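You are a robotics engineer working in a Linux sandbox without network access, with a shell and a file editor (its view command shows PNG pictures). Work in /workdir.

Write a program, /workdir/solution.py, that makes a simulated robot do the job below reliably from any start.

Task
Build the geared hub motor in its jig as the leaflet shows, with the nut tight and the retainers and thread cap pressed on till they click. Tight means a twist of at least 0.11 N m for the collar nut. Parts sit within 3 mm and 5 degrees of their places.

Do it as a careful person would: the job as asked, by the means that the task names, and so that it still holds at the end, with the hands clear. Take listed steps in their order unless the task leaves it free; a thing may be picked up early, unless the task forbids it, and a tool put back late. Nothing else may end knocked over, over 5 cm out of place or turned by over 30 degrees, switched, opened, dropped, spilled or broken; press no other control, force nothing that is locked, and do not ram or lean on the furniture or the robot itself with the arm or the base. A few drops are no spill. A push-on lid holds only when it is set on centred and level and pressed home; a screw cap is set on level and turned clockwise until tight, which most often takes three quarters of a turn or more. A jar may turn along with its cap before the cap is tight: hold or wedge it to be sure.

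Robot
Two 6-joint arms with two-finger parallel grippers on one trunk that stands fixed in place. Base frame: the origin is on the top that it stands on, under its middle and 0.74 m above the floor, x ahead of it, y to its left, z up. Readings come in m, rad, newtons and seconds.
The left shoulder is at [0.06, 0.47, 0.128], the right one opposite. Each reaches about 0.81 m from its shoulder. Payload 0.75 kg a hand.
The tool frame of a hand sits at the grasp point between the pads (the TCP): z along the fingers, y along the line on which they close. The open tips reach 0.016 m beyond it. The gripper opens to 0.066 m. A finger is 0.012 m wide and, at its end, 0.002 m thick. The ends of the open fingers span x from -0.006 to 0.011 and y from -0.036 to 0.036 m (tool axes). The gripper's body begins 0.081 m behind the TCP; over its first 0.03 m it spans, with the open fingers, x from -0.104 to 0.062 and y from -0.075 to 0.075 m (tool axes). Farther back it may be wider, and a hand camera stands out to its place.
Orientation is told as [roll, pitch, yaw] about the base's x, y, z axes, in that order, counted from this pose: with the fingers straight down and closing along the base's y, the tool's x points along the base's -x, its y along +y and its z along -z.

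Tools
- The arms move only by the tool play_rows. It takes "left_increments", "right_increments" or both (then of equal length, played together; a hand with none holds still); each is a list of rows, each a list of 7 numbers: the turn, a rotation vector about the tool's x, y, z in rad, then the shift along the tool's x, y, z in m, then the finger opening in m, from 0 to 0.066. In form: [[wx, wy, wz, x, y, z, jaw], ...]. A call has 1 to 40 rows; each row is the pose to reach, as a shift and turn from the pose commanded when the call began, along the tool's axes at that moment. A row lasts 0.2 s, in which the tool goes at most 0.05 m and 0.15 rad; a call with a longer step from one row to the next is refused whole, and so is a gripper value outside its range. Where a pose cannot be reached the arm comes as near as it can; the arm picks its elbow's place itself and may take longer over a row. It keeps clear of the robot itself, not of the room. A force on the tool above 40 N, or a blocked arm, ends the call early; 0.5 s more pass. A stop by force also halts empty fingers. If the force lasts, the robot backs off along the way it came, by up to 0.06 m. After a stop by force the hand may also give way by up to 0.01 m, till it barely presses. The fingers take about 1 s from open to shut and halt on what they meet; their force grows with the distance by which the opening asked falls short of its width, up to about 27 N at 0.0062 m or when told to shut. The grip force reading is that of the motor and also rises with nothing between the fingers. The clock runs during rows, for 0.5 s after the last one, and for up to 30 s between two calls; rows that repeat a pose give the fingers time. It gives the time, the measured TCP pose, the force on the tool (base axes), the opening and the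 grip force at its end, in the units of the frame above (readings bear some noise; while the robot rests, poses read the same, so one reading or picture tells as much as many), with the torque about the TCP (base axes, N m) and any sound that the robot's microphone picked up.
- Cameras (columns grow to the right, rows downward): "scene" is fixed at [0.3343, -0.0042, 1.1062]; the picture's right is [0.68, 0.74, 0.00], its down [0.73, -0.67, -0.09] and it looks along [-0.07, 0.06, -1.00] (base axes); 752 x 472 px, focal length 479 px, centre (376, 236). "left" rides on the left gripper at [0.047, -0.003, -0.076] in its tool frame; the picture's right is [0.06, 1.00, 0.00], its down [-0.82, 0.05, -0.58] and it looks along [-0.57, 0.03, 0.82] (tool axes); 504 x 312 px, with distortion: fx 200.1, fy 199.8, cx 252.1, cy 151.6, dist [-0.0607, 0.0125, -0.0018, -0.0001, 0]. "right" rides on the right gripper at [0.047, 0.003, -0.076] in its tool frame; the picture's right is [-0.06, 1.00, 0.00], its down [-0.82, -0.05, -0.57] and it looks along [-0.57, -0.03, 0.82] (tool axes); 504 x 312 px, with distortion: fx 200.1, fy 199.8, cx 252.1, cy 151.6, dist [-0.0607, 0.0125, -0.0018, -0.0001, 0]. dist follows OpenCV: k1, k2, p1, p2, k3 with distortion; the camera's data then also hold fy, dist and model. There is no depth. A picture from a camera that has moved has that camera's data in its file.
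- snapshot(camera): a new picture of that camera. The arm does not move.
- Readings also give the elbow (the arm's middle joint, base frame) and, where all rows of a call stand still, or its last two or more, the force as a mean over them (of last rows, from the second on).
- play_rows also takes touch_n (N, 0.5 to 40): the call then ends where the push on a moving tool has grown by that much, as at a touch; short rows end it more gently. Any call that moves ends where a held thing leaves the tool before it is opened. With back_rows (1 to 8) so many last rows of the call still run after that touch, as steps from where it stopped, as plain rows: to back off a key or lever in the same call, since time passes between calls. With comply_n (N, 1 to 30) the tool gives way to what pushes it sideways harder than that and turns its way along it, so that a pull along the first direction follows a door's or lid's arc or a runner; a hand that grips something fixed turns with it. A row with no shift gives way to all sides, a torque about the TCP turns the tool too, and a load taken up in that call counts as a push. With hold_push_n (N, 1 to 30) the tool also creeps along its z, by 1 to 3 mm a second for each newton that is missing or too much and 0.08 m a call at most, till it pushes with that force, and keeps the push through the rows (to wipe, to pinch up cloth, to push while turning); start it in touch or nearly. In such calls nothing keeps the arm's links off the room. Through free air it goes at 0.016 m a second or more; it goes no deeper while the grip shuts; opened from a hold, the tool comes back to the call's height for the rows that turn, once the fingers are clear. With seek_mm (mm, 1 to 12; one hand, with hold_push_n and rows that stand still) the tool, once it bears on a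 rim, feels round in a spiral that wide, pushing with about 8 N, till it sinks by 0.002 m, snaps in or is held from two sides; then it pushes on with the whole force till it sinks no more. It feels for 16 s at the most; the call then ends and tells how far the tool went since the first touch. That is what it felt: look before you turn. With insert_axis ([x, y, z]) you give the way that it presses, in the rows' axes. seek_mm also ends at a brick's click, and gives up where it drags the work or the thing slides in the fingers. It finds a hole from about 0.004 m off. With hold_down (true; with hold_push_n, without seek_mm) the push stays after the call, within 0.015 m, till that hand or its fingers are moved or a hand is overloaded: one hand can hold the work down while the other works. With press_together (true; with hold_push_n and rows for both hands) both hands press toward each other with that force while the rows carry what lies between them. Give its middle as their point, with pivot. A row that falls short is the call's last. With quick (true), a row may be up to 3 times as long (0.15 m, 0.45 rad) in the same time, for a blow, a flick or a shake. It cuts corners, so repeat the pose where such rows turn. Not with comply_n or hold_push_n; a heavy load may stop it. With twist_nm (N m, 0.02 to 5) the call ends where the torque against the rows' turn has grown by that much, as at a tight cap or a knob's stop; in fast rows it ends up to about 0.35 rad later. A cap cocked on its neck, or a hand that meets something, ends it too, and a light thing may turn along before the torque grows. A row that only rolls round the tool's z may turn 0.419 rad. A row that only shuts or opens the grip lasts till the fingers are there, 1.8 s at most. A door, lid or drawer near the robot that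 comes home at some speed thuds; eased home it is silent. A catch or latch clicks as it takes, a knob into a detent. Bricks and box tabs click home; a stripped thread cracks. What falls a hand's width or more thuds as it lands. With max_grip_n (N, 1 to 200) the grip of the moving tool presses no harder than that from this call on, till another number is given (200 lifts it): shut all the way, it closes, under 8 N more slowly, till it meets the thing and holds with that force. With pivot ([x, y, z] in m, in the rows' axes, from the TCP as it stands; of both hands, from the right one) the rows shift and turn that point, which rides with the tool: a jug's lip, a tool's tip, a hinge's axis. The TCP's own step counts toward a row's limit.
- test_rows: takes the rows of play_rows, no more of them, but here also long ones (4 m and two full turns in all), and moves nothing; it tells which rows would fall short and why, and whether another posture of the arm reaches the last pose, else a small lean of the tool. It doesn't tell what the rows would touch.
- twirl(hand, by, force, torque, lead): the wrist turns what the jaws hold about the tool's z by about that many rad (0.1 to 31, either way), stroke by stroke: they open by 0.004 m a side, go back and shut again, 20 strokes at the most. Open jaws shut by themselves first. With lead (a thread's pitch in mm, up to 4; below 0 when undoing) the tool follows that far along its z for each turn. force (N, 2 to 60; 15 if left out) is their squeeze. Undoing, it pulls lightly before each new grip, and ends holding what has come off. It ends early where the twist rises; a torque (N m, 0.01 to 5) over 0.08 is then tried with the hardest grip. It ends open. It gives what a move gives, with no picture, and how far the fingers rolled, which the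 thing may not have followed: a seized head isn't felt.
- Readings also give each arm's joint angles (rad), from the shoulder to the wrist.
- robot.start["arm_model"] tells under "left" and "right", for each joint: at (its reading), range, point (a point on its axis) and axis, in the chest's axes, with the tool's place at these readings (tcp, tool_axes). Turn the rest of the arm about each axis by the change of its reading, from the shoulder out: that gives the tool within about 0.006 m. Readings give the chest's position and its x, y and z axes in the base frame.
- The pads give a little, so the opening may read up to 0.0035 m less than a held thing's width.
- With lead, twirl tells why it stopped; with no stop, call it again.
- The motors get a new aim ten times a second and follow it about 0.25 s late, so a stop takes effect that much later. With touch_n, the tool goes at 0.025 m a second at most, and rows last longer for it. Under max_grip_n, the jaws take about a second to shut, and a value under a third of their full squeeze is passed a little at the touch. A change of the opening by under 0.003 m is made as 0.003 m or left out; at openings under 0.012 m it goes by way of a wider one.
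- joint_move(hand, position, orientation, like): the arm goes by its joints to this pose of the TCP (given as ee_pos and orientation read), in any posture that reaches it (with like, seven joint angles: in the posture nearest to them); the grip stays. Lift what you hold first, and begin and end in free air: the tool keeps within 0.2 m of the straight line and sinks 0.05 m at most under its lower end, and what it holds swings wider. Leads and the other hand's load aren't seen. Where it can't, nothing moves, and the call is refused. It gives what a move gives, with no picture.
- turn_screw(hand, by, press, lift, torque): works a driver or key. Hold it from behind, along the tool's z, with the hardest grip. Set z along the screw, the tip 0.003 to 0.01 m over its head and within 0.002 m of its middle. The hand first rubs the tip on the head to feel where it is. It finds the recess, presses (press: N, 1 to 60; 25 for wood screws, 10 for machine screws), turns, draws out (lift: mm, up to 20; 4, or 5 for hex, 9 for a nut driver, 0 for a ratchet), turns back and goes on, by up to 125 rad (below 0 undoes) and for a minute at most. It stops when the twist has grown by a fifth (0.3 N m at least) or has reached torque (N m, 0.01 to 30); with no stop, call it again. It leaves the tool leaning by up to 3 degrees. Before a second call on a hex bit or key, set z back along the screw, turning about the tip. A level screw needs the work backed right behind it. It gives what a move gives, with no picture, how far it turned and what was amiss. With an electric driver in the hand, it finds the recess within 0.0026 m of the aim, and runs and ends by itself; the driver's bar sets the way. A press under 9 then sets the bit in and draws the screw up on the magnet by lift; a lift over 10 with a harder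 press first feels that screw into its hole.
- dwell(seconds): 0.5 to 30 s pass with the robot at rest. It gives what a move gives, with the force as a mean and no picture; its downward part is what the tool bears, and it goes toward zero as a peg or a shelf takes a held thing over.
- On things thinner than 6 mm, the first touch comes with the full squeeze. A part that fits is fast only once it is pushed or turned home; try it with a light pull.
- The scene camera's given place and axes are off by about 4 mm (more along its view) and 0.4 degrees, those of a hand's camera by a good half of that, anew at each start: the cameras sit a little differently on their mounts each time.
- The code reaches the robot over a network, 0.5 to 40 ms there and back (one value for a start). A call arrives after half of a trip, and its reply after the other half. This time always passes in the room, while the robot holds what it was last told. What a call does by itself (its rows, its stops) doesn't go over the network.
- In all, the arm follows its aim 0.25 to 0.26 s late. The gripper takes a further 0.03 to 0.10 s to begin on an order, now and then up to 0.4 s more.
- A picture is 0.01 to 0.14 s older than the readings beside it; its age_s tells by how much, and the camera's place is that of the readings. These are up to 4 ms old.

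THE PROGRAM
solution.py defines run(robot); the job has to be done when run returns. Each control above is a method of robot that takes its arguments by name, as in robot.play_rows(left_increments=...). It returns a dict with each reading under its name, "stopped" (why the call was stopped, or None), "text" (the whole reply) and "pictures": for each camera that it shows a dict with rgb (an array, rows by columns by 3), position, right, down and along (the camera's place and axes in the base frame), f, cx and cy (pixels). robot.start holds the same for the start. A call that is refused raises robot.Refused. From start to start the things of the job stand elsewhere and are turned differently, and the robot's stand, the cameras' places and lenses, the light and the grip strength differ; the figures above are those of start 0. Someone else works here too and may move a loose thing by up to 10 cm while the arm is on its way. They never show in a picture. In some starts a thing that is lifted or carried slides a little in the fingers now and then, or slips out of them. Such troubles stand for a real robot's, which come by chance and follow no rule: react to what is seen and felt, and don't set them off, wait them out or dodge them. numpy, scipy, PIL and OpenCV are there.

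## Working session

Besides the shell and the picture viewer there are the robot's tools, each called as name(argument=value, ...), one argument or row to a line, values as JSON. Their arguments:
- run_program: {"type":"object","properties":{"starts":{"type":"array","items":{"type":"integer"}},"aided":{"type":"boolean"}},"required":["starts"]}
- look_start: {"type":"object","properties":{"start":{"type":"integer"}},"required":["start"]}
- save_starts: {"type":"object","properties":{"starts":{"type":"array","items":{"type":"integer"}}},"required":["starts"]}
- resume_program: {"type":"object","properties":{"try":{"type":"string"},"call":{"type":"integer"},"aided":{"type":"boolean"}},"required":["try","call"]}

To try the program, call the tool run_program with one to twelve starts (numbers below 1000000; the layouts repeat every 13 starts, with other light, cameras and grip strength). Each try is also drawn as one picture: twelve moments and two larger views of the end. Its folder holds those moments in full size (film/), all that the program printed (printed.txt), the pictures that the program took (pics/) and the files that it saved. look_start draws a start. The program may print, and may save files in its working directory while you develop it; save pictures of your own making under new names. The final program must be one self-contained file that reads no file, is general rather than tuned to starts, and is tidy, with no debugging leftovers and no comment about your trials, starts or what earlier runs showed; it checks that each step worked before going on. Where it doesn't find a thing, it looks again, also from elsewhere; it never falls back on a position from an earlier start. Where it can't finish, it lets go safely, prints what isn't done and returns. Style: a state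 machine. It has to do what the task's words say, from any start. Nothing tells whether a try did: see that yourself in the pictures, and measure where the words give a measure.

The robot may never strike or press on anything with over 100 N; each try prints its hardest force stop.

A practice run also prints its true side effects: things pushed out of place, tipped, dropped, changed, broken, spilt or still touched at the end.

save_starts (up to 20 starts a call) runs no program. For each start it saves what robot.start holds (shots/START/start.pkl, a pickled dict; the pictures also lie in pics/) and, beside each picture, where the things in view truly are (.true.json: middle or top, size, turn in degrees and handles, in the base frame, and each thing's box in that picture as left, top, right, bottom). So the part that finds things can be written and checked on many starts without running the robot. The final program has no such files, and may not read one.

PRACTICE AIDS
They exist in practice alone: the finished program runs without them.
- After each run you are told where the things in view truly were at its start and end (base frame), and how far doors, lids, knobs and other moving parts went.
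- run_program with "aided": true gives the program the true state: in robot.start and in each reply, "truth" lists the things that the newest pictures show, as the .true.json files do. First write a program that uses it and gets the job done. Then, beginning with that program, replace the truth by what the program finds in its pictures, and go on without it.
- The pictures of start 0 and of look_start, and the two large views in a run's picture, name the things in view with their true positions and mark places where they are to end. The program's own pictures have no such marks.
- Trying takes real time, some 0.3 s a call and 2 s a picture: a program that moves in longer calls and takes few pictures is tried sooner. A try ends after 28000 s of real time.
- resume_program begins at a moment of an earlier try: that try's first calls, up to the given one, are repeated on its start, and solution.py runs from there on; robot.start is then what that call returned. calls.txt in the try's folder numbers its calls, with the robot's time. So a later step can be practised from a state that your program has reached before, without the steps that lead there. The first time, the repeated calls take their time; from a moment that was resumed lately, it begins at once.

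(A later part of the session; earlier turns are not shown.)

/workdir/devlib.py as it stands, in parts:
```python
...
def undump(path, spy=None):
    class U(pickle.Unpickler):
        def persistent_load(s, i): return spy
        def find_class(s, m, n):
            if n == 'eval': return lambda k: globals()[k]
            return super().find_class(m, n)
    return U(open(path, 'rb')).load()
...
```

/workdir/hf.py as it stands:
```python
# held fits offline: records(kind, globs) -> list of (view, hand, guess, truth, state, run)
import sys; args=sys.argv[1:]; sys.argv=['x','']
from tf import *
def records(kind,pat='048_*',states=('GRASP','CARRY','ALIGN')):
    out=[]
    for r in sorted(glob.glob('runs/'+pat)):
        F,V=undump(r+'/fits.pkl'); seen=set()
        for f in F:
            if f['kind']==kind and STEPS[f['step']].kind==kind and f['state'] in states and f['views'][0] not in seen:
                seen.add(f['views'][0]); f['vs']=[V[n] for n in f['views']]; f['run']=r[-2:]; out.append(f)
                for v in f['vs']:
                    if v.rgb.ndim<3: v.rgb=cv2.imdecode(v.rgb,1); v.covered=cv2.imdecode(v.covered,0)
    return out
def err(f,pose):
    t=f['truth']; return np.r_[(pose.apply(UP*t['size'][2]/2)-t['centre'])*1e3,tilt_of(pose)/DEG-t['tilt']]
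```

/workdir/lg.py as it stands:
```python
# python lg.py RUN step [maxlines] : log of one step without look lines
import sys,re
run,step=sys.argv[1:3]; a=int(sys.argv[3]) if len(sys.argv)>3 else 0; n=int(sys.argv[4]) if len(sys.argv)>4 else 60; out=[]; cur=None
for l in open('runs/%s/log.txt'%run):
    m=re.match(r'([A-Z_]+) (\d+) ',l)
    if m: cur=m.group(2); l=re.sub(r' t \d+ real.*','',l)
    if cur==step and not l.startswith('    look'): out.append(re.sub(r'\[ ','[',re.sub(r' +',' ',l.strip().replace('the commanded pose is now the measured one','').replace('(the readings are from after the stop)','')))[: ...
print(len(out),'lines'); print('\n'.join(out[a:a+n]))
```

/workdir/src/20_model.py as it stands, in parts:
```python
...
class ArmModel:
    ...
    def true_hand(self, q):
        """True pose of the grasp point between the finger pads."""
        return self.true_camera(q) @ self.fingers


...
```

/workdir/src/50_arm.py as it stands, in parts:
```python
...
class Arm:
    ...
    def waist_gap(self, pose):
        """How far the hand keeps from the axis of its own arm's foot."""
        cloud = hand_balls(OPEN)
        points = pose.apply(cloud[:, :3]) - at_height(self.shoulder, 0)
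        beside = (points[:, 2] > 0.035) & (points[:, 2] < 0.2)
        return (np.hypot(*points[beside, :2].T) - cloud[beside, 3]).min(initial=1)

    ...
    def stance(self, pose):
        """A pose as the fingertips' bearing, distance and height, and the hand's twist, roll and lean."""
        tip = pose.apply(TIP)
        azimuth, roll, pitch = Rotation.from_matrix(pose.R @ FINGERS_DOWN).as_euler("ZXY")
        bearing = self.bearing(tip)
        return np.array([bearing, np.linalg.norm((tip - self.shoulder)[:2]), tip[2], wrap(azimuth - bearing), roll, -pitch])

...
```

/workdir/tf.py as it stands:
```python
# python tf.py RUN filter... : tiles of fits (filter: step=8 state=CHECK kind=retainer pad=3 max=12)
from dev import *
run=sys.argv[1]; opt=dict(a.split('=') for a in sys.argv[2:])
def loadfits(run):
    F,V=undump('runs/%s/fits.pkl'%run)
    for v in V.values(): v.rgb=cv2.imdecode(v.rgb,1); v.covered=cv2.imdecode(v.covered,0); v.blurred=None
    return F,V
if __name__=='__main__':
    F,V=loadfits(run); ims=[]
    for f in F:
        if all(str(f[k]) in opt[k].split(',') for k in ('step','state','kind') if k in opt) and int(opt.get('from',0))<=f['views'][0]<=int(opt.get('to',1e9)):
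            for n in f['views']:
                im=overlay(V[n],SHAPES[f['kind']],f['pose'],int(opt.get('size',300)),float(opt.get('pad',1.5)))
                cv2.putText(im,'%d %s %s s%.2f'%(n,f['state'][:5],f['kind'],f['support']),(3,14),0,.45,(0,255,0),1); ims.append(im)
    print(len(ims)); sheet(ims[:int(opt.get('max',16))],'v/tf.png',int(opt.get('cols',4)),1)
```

```bash
cd /workdir && sed -n 840,850p runs/048_start31/calls.txt | cut -c1-200; cat > t53.py <<'E'
from hf import *
np.set_printoptions(linewidth=200,suppress=True,precision=2)
for run,step in (('31',18),('28',19)):
    M=undump('runs/048_start%s/moves.pkl'%run); B=undump('runs/048_start%s/ck%d.pkl'%(run,step))[0]
    for m in [m for m in M if m['step']==step and m['state']=='GRASP'][:5]:
        arm=B.cell.arms[m['hand']]; g=arm.model.true_hand(m['aims'][-1]); print(run,m['n'],m['by'],'aim',m['aims'][-1],'miss',np.round((m['aims'][-1]-m['q'])*1e3),'waist gap %.3f'%arm.waist_gap(g),np.round(arm.stance(g)*[57,1e3,1e3,57,57,57]))
print(arm.model.limits.T)
E
OMP_NUM_THREADS=1 python t53.py; grep -h "SLIP\|left_the\|has_left" runs/047_*/printed.txt | cut -c1-250; cat src/40_space.py
```

```text
840 1392.7 s snapshot
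841 1397.5 s play_rows
842 1397.5 s snapshot
843 1397.9 s test_rows
844 1399.0 s play_rows
845 1400.4 s play_rows
846 1402.0 s play_rows
847 1402.0 s snapshot
848 1404.0 s play_rows
849 1404.1 s snapshot
850 1404.5 s test_rows
31 844 follow/line aim [ 1.82  0.01  2.45 -0.12  1.37 -0.16] miss [ 16. -29.  49. -15. -41.  -8.] waist gap 0.108 [-91. 118.  28. -24.   0. -39.]
31 851 follow/line aim [ 1.71  0.05  2.44 -0.06  1.38 -0.1 ] miss [-21.   6.  40.   6. -35.  18.] waist gap 0.114 [-91. 115.  26. -11.  -0. -41.]
31 856 follow/line aim [ 1.73  0.05  2.44 -0.07  1.39 -0.11] miss [  5.  -0.  37. -10. -29. -16.] waist gap 0.113 [-91. 115.  27. -14.  -0. -41.]
31 861 follow/line aim [ 1.69  0.05  2.44 -0.05  1.39 -0.09] miss [-38.   6.  39.   9. -31.   5.] waist gap 0.114 [-91. 115.  27. -11.  -0. -41.]
31 866 follow/line aim [ 1.72  0.05  2.44 -0.07  1.39 -0.11] miss [ 13.  -1.  33. -13. -22. -10.] waist gap 0.112 [-90. 115.  27. -14.  -0. -41.]
28 1160 follow/line aim [ 0.78 -0.1   2.55 -0.31  1.2  -0.38] miss [-14.  18.  23. -16. -23.   5.] waist gap 0.102 [-18. 136.  20. -57.  -0. -31.]
28 1165 follow/line aim [ 0.78 -0.11  2.55 -0.31  1.21 -0.37] miss [  1.   7.  18. -16. -10.   9.] waist gap 0.103 [-18. 136.  22. -57.   0. -31.]
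28 1174 follow/line aim [ 0.84  0.01  2.48 -0.33  1.32  2.84] miss [  9.  -1.   3. -11.   1.   7.] waist gap 0.106 [-20. 139.  23. 124.  -1.  41.]
28 1175 follow/line aim [ 0.84  0.06  2.5  -0.34  1.25  2.86] miss [12. -4.  4. -9.  4. 13.] waist gap 0.106 [-20. 139.   6. 124.  -0.  40.]
28 1176 follow/settle aim [ 0.84  0.05  2.48 -0.33  1.25  2.86] miss [ 15. -15. -13.  -7.  10.  11.] waist gap 0.109 [-22. 146.   9. 126.  -1.  39.]
[[-3.05 -1.82  0.03 -3.05 -1.83 -3.05]
 [ 3.05  1.22  3.11  3.05  2.2   3.05]]


# ---------------------------------------------------------------- free space

TIP = np.array([4.5, 0, 16]) * MM
FINGER_SECTIONS = np.array([[16, 0, 9, 0, 2], [0, -6, 12.5, 1.5, 8.7], [-20, -13.4, 17, 3.6, 17],
                            [-40, -22, 25, 5, 24], [-52, -25, 27, 6, 26], [-72, -20, 18, 7, 27]])
HAND_BOXES = [(-21, 18, 77, -96, -72), (18, 38, 10, -92, -82), (38, 63, 14, -94, -70), (-38, -21, 40, -94, -84),
              (-108, -84, 25, -125, -92), (-84, -62, 25, -138, -99), (-62, -25, 25, -132, -108)]
ARM_FEET = ((0.06, 0.47), (0.06, -0.47))


def post(centre, top, radius, half=(0, 0), yaw=0.0):
    """An upright obstacle: a rectangle of given half sides, grown by a radius."""
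    return [centre[0], centre[1], top, radius, *half, yaw]


# The camera pole, the leaflet behind it, and the arms' feet on their eight-sided plates.
FIXED_POSTS = np.array([post((0, 0), 0.062, 0.05), post((0, 0), 0.11, 0.034), post((-0.012, 0), 0.2, 0.03),
                        post((-0.05, 0), 1.0, 0.045), post((-0.2, 0), 0.2, 0.04, (0.08, 0.2))]
                       + [post(foot, 0.19, 0.085) for foot in ARM_FEET]
                       + [post(foot, 0.022, 0.003, (0.098, 0.039), n * 45 * DEG) for foot in ARM_FEET for n in range(4)])


def box_points(x0, x1, half, z0, z1):
    axes = [np.linspace(a, b, int((b - a) / 8) + 2) for a, b in ((x0, x1), (-half, half))]
    return np.stack(np.meshgrid(*axes, [z0, z1]), -1).reshape(-1, 3)


def finger_points():
    heights = np.r_[np.arange(16, -20, -4), np.arange(-20, -73, -8)]
    sections = np.array([np.interp(-heights, -FINGER_SECTIONS[:, 0], column) for column in FINGER_SECTIONS.T]).T
    return np.array([[x, y, z] for z, x0, x1, y0, y1 in sections for x in np.linspace(x0, x1, 5) for y in (y0, y1)])


FINGER_POINTS = finger_points() * MM
BODY_POINTS = np.vstack([box_points(*box) for box in HAND_BOXES]) * MM
WRIST_POINTS = np.linspace([0, 0, -0.128], [0, 0, -0.2], 4)


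def balls(points, radius):
    return np.c_[points, np.full(len(points), radius)]


@functools.lru_cache(8)
def hand_balls(width):
    """The hand as balls (x, y, z, radius) in its own axes."""
    finger = FINGER_POINTS + [0, width / 2, 0]
    return np.vstack([balls(finger, 0), balls(finger * [1, -1, 1], 0), balls(BODY_POINTS, 3 * MM),
                      balls(WRIST_POINTS, 0.036)])


def load_balls(shape, pose):
    """A held part as balls."""
    points = [[*radius * heading(angle)[:2], z] for _, radius, bottom, top in shape.tubes
              for z in np.linspace(bottom, top, int((top - bottom) / 0.012) + 2)
              for angle in np.linspace(0, 2 * np.pi, int(radius / 0.0015) + 4, endpoint=False)]
    return balls(pose.apply(points), 2 * MM)


def gaps_aside(x, y, posts):
    """For each post and point, the level distance between them."""
    px, py, _, radius, half_x, half_y, yaw = posts.T[..., None]
    along = np.abs((x - px) * np.cos(yaw) + (y - py) * np.sin(yaw)) - half_x
    across = np.abs((y - py) * np.cos(yaw) - (x - px) * np.sin(yaw)) - half_y
    return np.hypot(np.maximum(along, 0), np.maximum(across, 0)) + np.minimum(np.maximum(along, across), 0) - radius


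def gaps(cloud, pose, posts):
    """For each ball that rides on a pose, its gap to the bench or the nearest post."""
    x, y, z = pose.apply(cloud[:, :3]).T.astype(np.float32)
    reach = np.hypot(x - x.mean(), y - y.mean()).max() + 0.045
    near = posts[(posts[:, 2] > z.min() - 0.045) & (gaps_aside(x.mean(), y.mean(), posts)[:, 0] < reach)].astype(np.float32)
    aside, above = gaps_aside(x, y, near), z - near[:, 2:3]
    apart = np.where((aside > 0) & (above > 0), np.hypot(aside, above), np.maximum(aside, above))
    return np.minimum(z, apart.min(0, initial=1)) - cloud[:, 3]


def hand_at(point, R, tip=TIP):
    """The hand's pose with given axes and a point of it, by default the middle between its fingertips, at a point."""
    return Pose(point - R @ tip, R)
```

```bash
cd /workdir && python lg.py 048_start24 6 12 44 | cut -c1-135; python lg.py 048_start23 4 0 22 | cut -c1-150 | grep -v '^fit\|tip'
```

```text
102 lines
fit gear s0.76 n153 at [211.7 -379.5 39.1] d [-0.9 -0.7 -0.4] [-0.9 1.5 -0. ] tilt 2.1 ERR [-0.9 -0.6 -0.9] tilt 1
ALIGN 6 gear call 303
fit gear s0.83 n153 at [165.9 -35.4 103.7] d [0. 0. -0.1] [-0.5 0.1 -0. ] tilt 0.4 ERR [-0.7 0.7 -0.3] tilt 1
fit gear s0.84 n153 at [166. -34.6 103.2] d [0.2 0.8 -0.6] [-0.1 0.2 -0. ] tilt 0.4 ERR [-0.5 1.4 -0.8] tilt 1
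305 part [0.5 0.7 94.7] tilt 0.3 F [-0.3 0.4 1.3] T 0.00 w 34.3
306 part [0.7 -1. 95.5] tilt 0.6 F [-0.5 0.5 -0.8] T 0.05 w 34.3
307 part [0.5 -0.6 95.3] tilt 0.5 F [1. 0.7 0.7] T -0.01 w 34.3
308 part [-1.1 -0.2 94.6] tilt 0.1 F [0.7 -0.3 -0.6] T -0.02 w 34.3
INSERT 6 gear call 308
309 part [0.1 0.1 92.2] tilt 0.3 F [0.3 1. 1.1] T 0.02 w 34.3
310 part [0.1 0.1 89.9] tilt 0.3 F [-0.2 0.7 0.8] T 0.05 w 34.3
311 part [0.3 -0.4 89.4] tilt 0.3 F [-1.6 -3.1 8.3] T 0.04 w 34.3
312 part [0.4 -0.3 89.4] tilt 0.3 F [-1.4 -3.6 7.2] T 0.01 w 34.3
313 part [0. 0.4 96.4] tilt 0.3 F [-0.6 -0.1 -3.2] T 0.00 w 34.3
ALIGN 6 gear call 313
fit gear s0.81 n153 at [165.9 -35.6 97. ] d [-0. 0.1 -0.1] [0. 0.1 0. ] tilt 0.2 ERR [-0.6 0.5 -0. ] tilt 1
fit gear s0.83 n153 at [166.1 -34.7 96.4] d [0.2 1. -0.7] [0.6 -0.1 -0. ] tilt 0.4 ERR [-0.4 1.3 -0.6] tilt 1
fit carrier s0.39 n119 at [172.3 -5.8 63. ] d [0.7 0.6 0. ] [0. 0. 4.8] tilt 0.0 ERR [1. 1.2 -0. ] tilt 0
fit carrier s0.39 n120 at [172.3 -5.8 63. ] d [0.7 0.6 0. ] [-0. -0. -1.1] tilt 0.0 ERR [1. 1.2 -0. ] tilt 0
315 part [0.9 0.1 92.8] tilt 0.2 F [-0.3 -0.5 0.6] T -0.01 w 34.3
316 part [-0.1 -0.4 92.9] tilt 0.4 F [-0.2 1.1 0.4] T 0.00 w 34.3
INSERT 6 gear call 316
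317 part [-0.5 -1.3 91.5] tilt 0.2 F [-0.1 0.1 2.9] T 0.04 w 34.3
318 part [-0.3 -1.8 91.3] tilt 0.4 F [0.1 0.3 5.8] T 0.03 w 34.3
319 part [-0.3 -1.8 91.3] tilt 0.4 F [0.6 0.3 6.1] T 0.00 w 34.3
320 part [-0.7 1. 98.7] tilt 0.1 F [-0.1 0.5 -3. ] T 0.01 w 34.3
ALIGN 6 gear call 320
fit gear s0.80 n153 at [169.3 -36.3 99. ] d [0. 0.1 -0.1] [0.1 0. 0. ] tilt 0.2 ERR [-0.3 0.7 -0. ] tilt 1
fit gear s0.80 n153 at [169.4 -35.5 98.5] d [0.1 1. -0.6] [0.7 0. -0.1] tilt 0.7 ERR [-0.2 1.5 -0.5] tilt 1
fit carrier s0.45 n99 at [172.1 -5.7 63. ] d [-0.2 0.1 0. ] [0. 0. 1.4] tilt 0.0 ERR [0.8 1.3 -0. ] tilt 0
fit carrier s0.42 n99 at [172.1 -5.8 63. ] d [-0.2 -0.1 0. ] [-0. -0. -4.6] tilt 0.0 ERR [0.9 1.2 -0. ] tilt 0
322 part [-0.8 0.4 94.5] tilt 0.1 F [-1.3 -2.8 -1.3] T 0.01 w 34.3
323 part [-0.8 -1.2 95.1] tilt 0.4 F [-0.4 -0.5 0.2] T 0.04 w 34.3
INSERT 6 gear call 323
324 part [-1.2 0.4 91.4] tilt 0.4 F [-1. -0.7 1.1] T -0.01 w 34.3
325 part [-1. -2.1 91.2] tilt 0.3 F [0.6 -0.9 5.4] T 0.03 w 34.3
326 part [-1. -2.1 91.1] tilt 0.3 F [0.2 -0.6 5.8] T 0.02 w 34.3
327 part [-1. -0.4 98.8] tilt 0.3 F [0.2 -0.1 -2.6] T -0.02 w 34.3
ALIGN 6 gear call 327
fit gear s0.81 n153 at [171.2 -35.5 99.2] d [0. 0.1 -0.1] [-0. -0.1 -0. ] tilt 0.2 ERR [-0.3 0.5 -0.8] tilt 1
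fit gear s0.80 n153 at [171.3 -34.8 98.8] d [0. 0.9 -0.5] [0.4 -0. -0. ] tilt 0.6 ERR [-0.3 1.2 -1.2] tilt 1
fit carrier s0.39 n107 at [172.3 -6. 63. ] d [0.3 -0.3 0. ] [0. 0. 2.8] tilt 0.0 ERR [1.1 1.1 -0. ] tilt 0
fit carrier s0.39 n108 at [172.1 -5.7 63. ] d [0. -0. 0.] [-0. -0. -4.8] tilt 0.0 ERR [0.8 1.3 -0. ] tilt 0
329 part [0.5 -0.6 94.5] tilt 0.4 F [0.6 4.9 -0.6] T 0.01 w 34.3
108 lines
CHOOSE 4 gear call 215
plan right to carrier m3.6 at [185. -415. 0.] lean -30 twist -9 -> 72
REACH 4 gear call 215
GRASP 4 gear call 218
CARRY 4 gear call 224
SETBACK no free way for the right arm
RECOVER 4 gear call 225
226 part [408.7 134.2 49.5] tilt 0.6 F [-1. -0.2 -3.1] T -0.04 w 34.3
CARRY 4 gear call 226
ALIGN 4 gear call 230
```

```bash
cd /workdir && ls && cp -r src src_048 && wc -l src/* && cat src/10_geometry.py src/20_model.py
```

```text
build.py
cam.py
dev.py
devlib.py
ed.py
exp
fing.py
fing2.py
fit1.py
hf.py
kin.py
lg.py
lib0.py
mv.py
pics
prof.py
prof2.py
prof3.py
refine.py
rf.py
runs
setshape.py
sfm.py
shots
solution.py
src
src_044
src_047
src_old
start0
t1.py
t10.py
t11.py
t12.py
t13.py
t14.py
t15.py
t16.py
t17.py
t18.py
t19.py
t2.py
t20.py
t21.py
t22.py
t23.py
t24.py
t25.py
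t26.py
t27.py
t28.py
t29.py
t3.py
t30.py
t31.py
t32.py
t33.py
t34.py
t35.py
t36.py
t37.py
t38.py
t39.py
t4.py
t40.py
t41.py
t42.py
t43.py
t44.py
t45.py
t46.py
t47.py
t48.py
t49.py
t5.py
t50.py
t51.py
t52.py
t53.py
t6.py
t7.py
t8.py
t9.py
tf.py
tools.py
tp.py
v
   171 src/10_geometry.py
   245 src/20_model.py
   175 src/30_edges.py
   103 src/35_shapes.py
   106 src/37_find.py
    81 src/40_space.py
   353 src/50_arm.py
   152 src/60_job.py
   236 src/70_cell.py
   208 src/80_plan.py
   436 src/90_machine.py
  2266 total
import copy
import enum
import functools
import itertools
from dataclasses import dataclass

import cv2
import numpy as np
from scipy.spatial.transform import Rotation

MM = 1e-3
DEG = np.pi / 180
UP = np.array([0.0, 0.0, 1.0])
HANDS = ("left", "right")
JOINTS = [0, 1, 3, 4, 5, 6]
FINGERS_DOWN = np.diag([-1.0, 1.0, -1.0])


# ---------------------------------------------------------------- geometry

def turn(vector):
    """Rotation matrix of a rotation vector."""
    return cv2.Rodrigues(np.asarray(vector, float).reshape(3, 1))[0]


def turn_of(matrix):
    """Rotation vector of a rotation matrix."""
    return Rotation.from_matrix(matrix).as_rotvec()


def unit(vector):
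    return vector / np.linalg.norm(vector, axis=-1, keepdims=True)


def wrap(angle, period=2 * np.pi):
    return (angle + period / 2) % period - period / 2


def angle_about(axis, a, b):
    """The turn about an axis that takes direction a towards direction b."""
    return np.arctan2(np.linalg.det([axis, a, b]), a @ b - (axis @ a) * (axis @ b))


def heading(angle):
    return np.array([np.cos(angle), np.sin(angle), 0.0])


def at_height(point, z):
    return np.array([point[0], point[1], z])


def attitude(azimuth, lean=0.0, roll=0.0):
    """Tool axes with the camera facing azimuth; a positive lean tips the fingers that way."""
    return turn(UP * azimuth) @ turn([roll, 0, 0]) @ turn([0, -lean, 0]) @ FINGERS_DOWN


def azimuth_of(pose):
    return np.arctan2(pose.R[1, 1], pose.R[0, 1]) - np.pi / 2


def yaw_of(pose):
    return np.arctan2(pose.R[1, 0], pose.R[0, 0])


def tilt_of(pose):
    return np.arccos(np.clip(pose.R[2, 2], -1, 1))


def upright(point, yaw=0.0):
    return Pose(point, turn(UP * yaw))


def raised(pose, by):
    return pose.moved(UP * by)


class Pose:
    """A rigid frame: origin p, axes in the columns of R."""

    def __init__(self, p=(0, 0, 0), R=None):
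        self.p = np.array(p, float)
        self.R = np.eye(3) if R is None else np.array(R, float)

    def __matmul__(self, other):
        return Pose(self.p + self.R @ other.p, self.R @ other.R)

    def inverse(self):
        return Pose(-self.R.T @ self.p, self.R.T)

    def apply(self, points):
        return np.asarray(points) @ self.R.T + self.p

    def local(self, points):
        return (np.asarray(points) - self.p) @ self.R

    def moved(self, step):
        """Shifted by step[:3] and turned about its origin by step[3:], in the outer axes."""
        return Pose(self.p + step[:3], turn(step[3:6]) @ self.R if len(step) > 3 else self.R)

    def minus(self, other):
        """The step that takes the other pose to this one."""
        return np.r_[self.p - other.p, turn_of(self.R @ other.R.T)]


def slopes(function, size, step=1e-5):
    """Value and Jacobian of a vector function at zero."""
    value = function(np.zeros(size))
    return value, np.stack([(function(e * step) - value) / step for e in np.eye(size)], -1)


class View:
    """A picture with its lens and the camera's pose (axes: right, down, along)."""

    def __init__(self, picture):
        self.rgb = np.ascontiguousarray(picture["rgb"])
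        self.focal = np.array([picture["f"], picture.get("fy", picture["f"])])
        self.centre = np.array([picture["cx"], picture["cy"]])
        self.dist = np.array(picture.get("dist", np.zeros(5)), float)
        left, _, right = np.linalg.svd(np.array([picture[k] for k in ("right", "down", "along")]).T)
        self.read = Pose(picture["position"], left @ right)
        self.pose = self.read
        self.covered = np.zeros(self.rgb.shape[:2], np.uint8)

    @functools.lru_cache(6)
    def smooth(self):
        return cv2.GaussianBlur(self.rgb.astype(np.float32), (0, 0), 0.6)

    def gradient(self):
        return np.dstack([cv2.Sobel(self.smooth(), -1, *order, scale=1 / 8) for order in ((1, 0), (0, 1))])

    def bend(self, x, y):
        k1, k2, p1, p2, k3 = self.dist.tolist()
        r2 = np.minimum(x * x + y * y, 3.0)
        gain = 1 + r2 * (k1 + r2 * (k2 + r2 * k3))
        return (x * gain + 2 * p1 * x * y + p2 * (r2 + 2 * x * x),
                y * gain + p1 * (r2 + 2 * y * y) + 2 * p2 * x * y)

    def pixels(self, points):
        local = self.pose.local(points)
        depth = np.maximum(local[..., 2], 1e-4)
        return np.stack(self.bend(local[..., 0] / depth, local[..., 1] / depth), -1) * self.focal + self.centre

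    def rays(self, pixels):
        """Directions of pixels in the camera's own axes, with unit depth."""
        seen = (np.asarray(pixels, float) - self.centre) / self.focal
        flat = seen.copy()
        for _ in range(10):
            flat += seen - np.stack(self.bend(flat[..., 0], flat[..., 1]), -1)
        return np.concatenate([flat, np.ones_like(flat[..., :1])], -1)

    def on_level(self, pixels, z):
        rays = self.rays(pixels) @ self.pose.R.T
        return self.pose.p + rays * ((z - self.pose.p[2]) / rays[..., 2:])

    def sees(self, points, margin=3):
        """Which of the points lie in the picture and clear of the fingers."""
        pixels = np.rint(self.pixels(points)).astype(int)
        inside = np.clip(pixels, margin, np.array(self.covered.shape[::-1]) - 1 - margin)
        return (pixels == inside).all(-1) & (self.covered[inside[..., 1], inside[..., 0]] == 0)


def sample(image, pixels, mode=cv2.INTER_LINEAR):
    """Image values at an array of pixel positions."""
    grid = np.asarray(pixels, np.float32)
    flat = grid.reshape(-1, grid.shape[-2], 2)
    return cv2.remap(image, flat, None, mode).reshape(grid.shape[:-1] + image.shape[2:])


def level_grid(low, high, pitch, z):
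    xs, ys = np.arange(low[0], high[0], pitch), np.arange(low[1], high[1], pitch)
    return np.stack(np.broadcast_arrays(xs[:, None], ys[None], z), -1)


# ---------------------------------------------------------------- arm model and self-calibration

CAMERA_ON_HAND = np.array([0.047, 0.0, -0.076])
LINK_MASSES = (0.8, 0.32, 0.4, 0.12, 0.55)
ERROR_SPREAD = np.r_[np.array([0.6, 0.6, 0.6, 3, 3, 4]) * DEG,   # joint offsets
                     np.array([0.08, 0.15, 0.3]) * DEG,          # bending per N m
                     [2 * MM] * 3, [0.3 * DEG] * 2,              # place of the arm's foot
                     [1 * MM] * 2,                               # link lengths
                     [4 * MM] * 3, [0.3 * DEG] * 3]              # camera mount
READING_NOISE = np.r_[[0.2 * MM] * 3, [0.05 * DEG] * 3]
FEATURE_NOISE = 0.6 / 200
MAP_PITCH = 0.8 * MM
BENCH_LOW, BENCH_HIGH = np.array([-0.10, -0.56]), np.array([0.43, 0.56])


class ArmModel:
    """Kinematics of one arm, and the errors that lie between its readings and its true pose."""

    def __init__(self, start, hand):
        model = start["arm_model"][hand]
        chest = np.array(start["chest position"])
        left, _, right = np.linalg.svd(np.array(model["tool_axes"]).T)
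        self.home = np.array(model["at"])[JOINTS]
        self.limits = np.array(model["range"])[JOINTS]
        self.points = np.array(model["point"])[JOINTS] + chest
        self.axes = unit(np.array(model["axis"])[JOINTS])
        self.tool = Pose(np.array(model["tcp"]) + chest, left @ right)
        self.mount = Pose(CAMERA_ON_HAND)
        self.fingers = Pose()
        self.forget()

    def forget(self):
        self.errors = np.zeros(len(ERROR_SPREAD))
        self.certainty = np.diag(ERROR_SPREAD ** -2.0)

    def chain(self, q):
        """Tool pose, joint points and joint axes."""
        frame, points, axes = Pose(), [], []
        for point, axis, angle in zip(self.points, self.axes, q - self.home):
            points.append(frame.apply(point))
            axes.append(frame.R @ axis)
            R = turn(axis * angle)
            frame = frame @ Pose(point - R @ point, R)
        return frame @ self.tool, np.array(points), np.array(axes)

    def forward(self, q):
        return self.chain(q)[0]

    def jacobian(self, q, point=None):
        tool, points, axes = self.chain(q)
        return np.vstack([np.cross(axes, (tool.p if point is None else point) - points).T, axes.T])

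    def solve(self, goal, q, forward=None):
        """Joint angles near q that give the goal, and the distance that remains."""
        q = np.array(q, float)
        for _ in range(50):
            gap = goal.minus((forward or self.forward)(q))
            if np.abs(gap).max() < 2e-6:
                break
            J = self.jacobian(q)
            step = np.linalg.solve(J.T @ J + 1e-6 * np.eye(6), J.T @ gap)
            q += step * min(1.0, 0.3 / np.abs(step).max())
        return q, np.abs(gap).max()

    def rough_joints(self, goal):
        """Joint angles for a true pose of the hand in closed form, and the places of the elbow and the wrist."""
        shoulder, axes = self.points[1], self.axes
        upper, fore = self.points[2] - shoulder, self.points[4] - self.points[2]
        span = goal.apply(self.tool.local(self.points[4])) - shoulder
        bend = np.arccos(np.clip((span @ span - upper @ upper - fore @ fore) / 2 / np.sqrt(upper @ upper * (fore @ fore)), -1, 1))
        turns = np.zeros(6)
        turns[0] = angle_about(axes[0], upper + fore, span)
        before = angle_about(axes[2], upper, fore)
        turns[2] = np.sign(before) * bend - before
        waist, elbow = turn(axes[0] * turns[0]), turn(axes[2] * turns[2])
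        turns[1] = angle_about(axes[1], upper + elbow @ fore, span @ waist)
        lifted = waist @ turn(axes[1] * turns[1])
        wrist = (lifted @ elbow).T @ goal.R @ self.tool.R.T
        before = angle_about(axes[4], axes[3], axes[5])
        turns[4] = np.sign(before) * np.arccos(np.clip(axes[3] @ wrist @ axes[5], -1, 1)) - before
        nod = turn(axes[4] * turns[4])
        turns[3] = angle_about(axes[3], nod @ axes[5], wrist @ axes[5])
        turns[5] = angle_about(axes[5], axes[4], wrist @ axes[4] @ turn(axes[3] * turns[3]) @ nod)
        return wrap(self.home + turns - self.errors[:6]), shoulder + lifted @ upper, shoulder + span

    def weight_torques(self, q):
        """The torque that the arm's own weight puts on each joint."""
        tool, points, axes = self.chain(q)
        centres = np.vstack([(points[1:5] + points[2:6]) / 2, tool.apply([-0.012, 0, -0.09])])
        levers = np.triu(np.ones((6, 5)), -1)[..., None] * (centres - points[:, None]) * np.array(LINK_MASSES)[:, None]
        moments = 9.81 * levers.sum(1)
        return moments[:, 0] * axes[:, 1] - moments[:, 1] * axes[:, 0]

    def load_torques(self, q, weight):
        """The torque that a weight in the hand puts on each joint."""
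        return -weight * self.jacobian(q)[2]

    def true_tool(self, q, errors=None):
        e = self.errors if errors is None else errors
        bent = q + e[:6]
        bent[[1, 2, 4]] += e[6:9] * self.weight_torques(q)[[1, 2, 4]]
        tool, points, _ = self.chain(bent)
        tool.p += e[14] * unit(points[2] - points[1]) + e[15] * unit(points[4] - points[2])
        tip = turn([e[12], e[13], 0])
        return Pose(points[0] - tip @ points[0] + e[9:12], tip) @ tool

    def true_camera(self, q, errors=None):
        e = self.errors if errors is None else errors
        return self.true_tool(q, e) @ self.mount.moved(e[16:22])

    def true_hand(self, q):
        """True pose of the grasp point between the finger pads."""
        return self.true_camera(q) @ self.fingers


def bench_mask(rgb):
    """Pixels that show the green bench top."""
    red, green, blue = cv2.split(cv2.GaussianBlur(rgb, (0, 0), 1).astype(np.float32) + 1)
    mask = ((green > 1.1 * red) & (green > 1.03 * blue) & (green > 60)).astype(np.uint8)
    return cv2.erode(cv2.morphologyEx(mask, cv2.MORPH_CLOSE, np.ones((3, 3))), np.ones((7, 7)))


def bench_features(view):
    """Stains on the bench top: their rays in the view and their descriptors seen from above."""
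    foot = view.pose.p[:2]
    reach = min(0.36, 2.0 * view.pose.p[2])
    low, high = np.maximum(foot - reach, BENCH_LOW), np.minimum(foot + reach, BENCH_HIGH)
    grid = level_grid(low, high, MAP_PITCH, 0.0).astype(np.float32)
    pixels = view.pixels(grid)
    shade = sample(np.log(view.rgb[..., 1].astype(np.float32) + 5), pixels, cv2.INTER_CUBIC)
    mask = sample(bench_mask(view.rgb), pixels, cv2.INTER_NEAREST)
    mask = (mask * (np.linalg.norm(grid[..., :2] - foot, axis=-1) < reach)).astype(np.float32)
    ground = cv2.GaussianBlur(shade * mask, (0, 0), 10) / (cv2.GaussianBlur(mask, (0, 0), 10) + 1e-4)
    image = np.clip(128 + 400 * cv2.GaussianBlur((shade - ground) * mask, (0, 0), 1.2), 0, 255).astype(np.uint8)
    sift = cv2.SIFT_create(contrastThreshold=0.02)
    found = {k.pt: k for k in sift.detect(image, cv2.erode(mask.astype(np.uint8), np.ones((7, 7)))) if k.size < 18}
    keys = sorted(found.values(), key=lambda k: -k.response)[:350]
    if not keys:
        return np.zeros((0, 3)), np.zeros((0, 128), np.float32)
    for key in keys:
        key.angle = 0
    keys, descriptors = sift.compute(image, keys)
    flat = low + (np.array([k.pt[::-1] for k in keys]) - 0.25) * MAP_PITCH
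    local = view.pose.local(np.c_[flat, np.zeros(len(flat))])
    return local / local[:, 2:], descriptors


def on_bench(pose, rays):
    rays = rays @ pose.R.T
    return pose.p - rays * (pose.p[2] / rays[:, 2:])


def match_features(a, b, radius):
    """Index pairs of the stains that two views share."""
    if min(len(a.stains), len(b.stains)) < 8:
        return [], []
    here, there = (on_bench(v.pose, v.stains)[:, :2] for v in (a, b))
    unlike = (a.looks ** 2).sum(1)[:, None] + (b.looks ** 2).sum(1) - 2 * a.looks @ b.looks.T
    unlike[np.linalg.norm(here[:, None] - there, axis=-1) > radius] = np.inf
    best = unlike.argmin(1)
    i = np.flatnonzero((unlike.argmin(0)[best] == np.arange(len(best))) & (unlike.min(1) < 230 ** 2))
    if len(i) < 9:
        return [], []
    _, inliers = cv2.findHomography(here[i] / MM, there[best[i]] / MM, cv2.RANSAC, 1.2)
    i = i[inliers[:, 0] > 0] if inliers is not None and inliers.sum() >= 9 else i[:0]
    return i, best[i]


class BenchMap:
    """The bench top's stains; views that share them give true camera poses and the arms' errors."""

    def __init__(self, models):
        self.models = models
        self.views = []

    def calibrate(self, views):
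        """Adjust all survey views and both arm models together."""
        for model in self.models.values():
            model.forget()
        for radius in (0.06, 0.004):
            for view in views:
                view.stains, view.looks = bench_features(view)
            links = [(a, b, *match_features(a, b, radius)) for n, a in enumerate(views) for b in views[:n]]
            links = [link for link in links if len(link[2])]
            result = self.adjust(views, links, (8, 8, 4, 2, 1, 1, 1), keep=radius < 0.01)
        self.views = list(views)
        return result

    def locate(self, view):
        """Refine a new view's pose on the map, and the model of its arm with it."""
        view.stains, view.looks = bench_features(view)
        links = [(old, view, *match_features(old, view, 0.006)) for old in self.views]
        links = sorted((link for link in links if len(link[2])), key=lambda link: -len(link[2]))[:4]
        return self.adjust([view], links, (3, 1, 1), keep=True) if links else (0, 0.0)

    def adjust(self, views, links, scales, keep):
        hands = sorted({view.hand for view in views})
        count = len(ERROR_SPREAD)
        slots = {id(view): np.arange(6) + 6 * n for n, view in enumerate(views)}
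        slots.update({hand: np.arange(count) + 6 * len(views) + count * n for n, hand in enumerate(hands)})
        size = 6 * len(views) + count * len(hands)
        errors = {hand: self.models[hand].errors.copy() for hand in hands}
        misses = np.zeros(0)
        for scale in scales:
            normal, pull, misses = np.zeros((size, size)), np.zeros(size), [np.zeros(0)]

            def add(index, J, value, weight):
                normal[np.ix_(index, index)] += J.T @ (J * weight[:, None])
                pull[index] -= J.T @ (weight * value)

            for hand in hands:
                model = self.models[hand]
                normal[np.ix_(slots[hand], slots[hand])] += model.certainty
                pull[slots[hand]] -= model.certainty @ (errors[hand] - model.errors)
            for view in views:
                model, e = self.models[view.hand], errors[view.hand]
                gap, J = slopes(lambda d: view.pose.minus(model.true_camera(view.q, e + d)), count)
                add(np.r_[slots[id(view)], slots[view.hand]], np.c_[np.eye(6), J], gap, READING_NOISE ** -2.0)
            for a, b, i, j in links:
                def transfer(d):
                    seen = b.pose.moved(d[6:]).local(on_bench(a.pose.moved(d[:6]), a.stains[i]))
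                    return (seen[:, :2] / seen[:, 2:] - b.stains[j, :2]).ravel()

                gap, J = slopes(transfer, 12)
                miss = np.linalg.norm(gap.reshape(-1, 2), axis=1) / FEATURE_NOISE
                weight = np.repeat(FEATURE_NOISE ** -2 / (1 + (miss / scale) ** 2), 2)
                misses.append(miss)
                if id(a) in slots:
                    add(np.r_[slots[id(a)], slots[id(b)]], J, gap, weight)
                else:
                    add(slots[id(b)], J[:, 6:], gap, weight)
            step = np.linalg.solve(normal, pull)
            for view in views:
                view.pose = view.pose.moved(step[slots[id(view)]])
            for hand in hands:
                errors[hand] += step[slots[hand]]
        if keep:
            spread = np.linalg.inv(normal)
            for hand in hands:
                self.models[hand].errors = errors[hand]
                self.models[hand].certainty = np.linalg.inv(spread[np.ix_(slots[hand], slots[hand])])
        misses = np.concatenate(misses)
        return len(misses), np.median(misses) if len(misses) else 0.0
```

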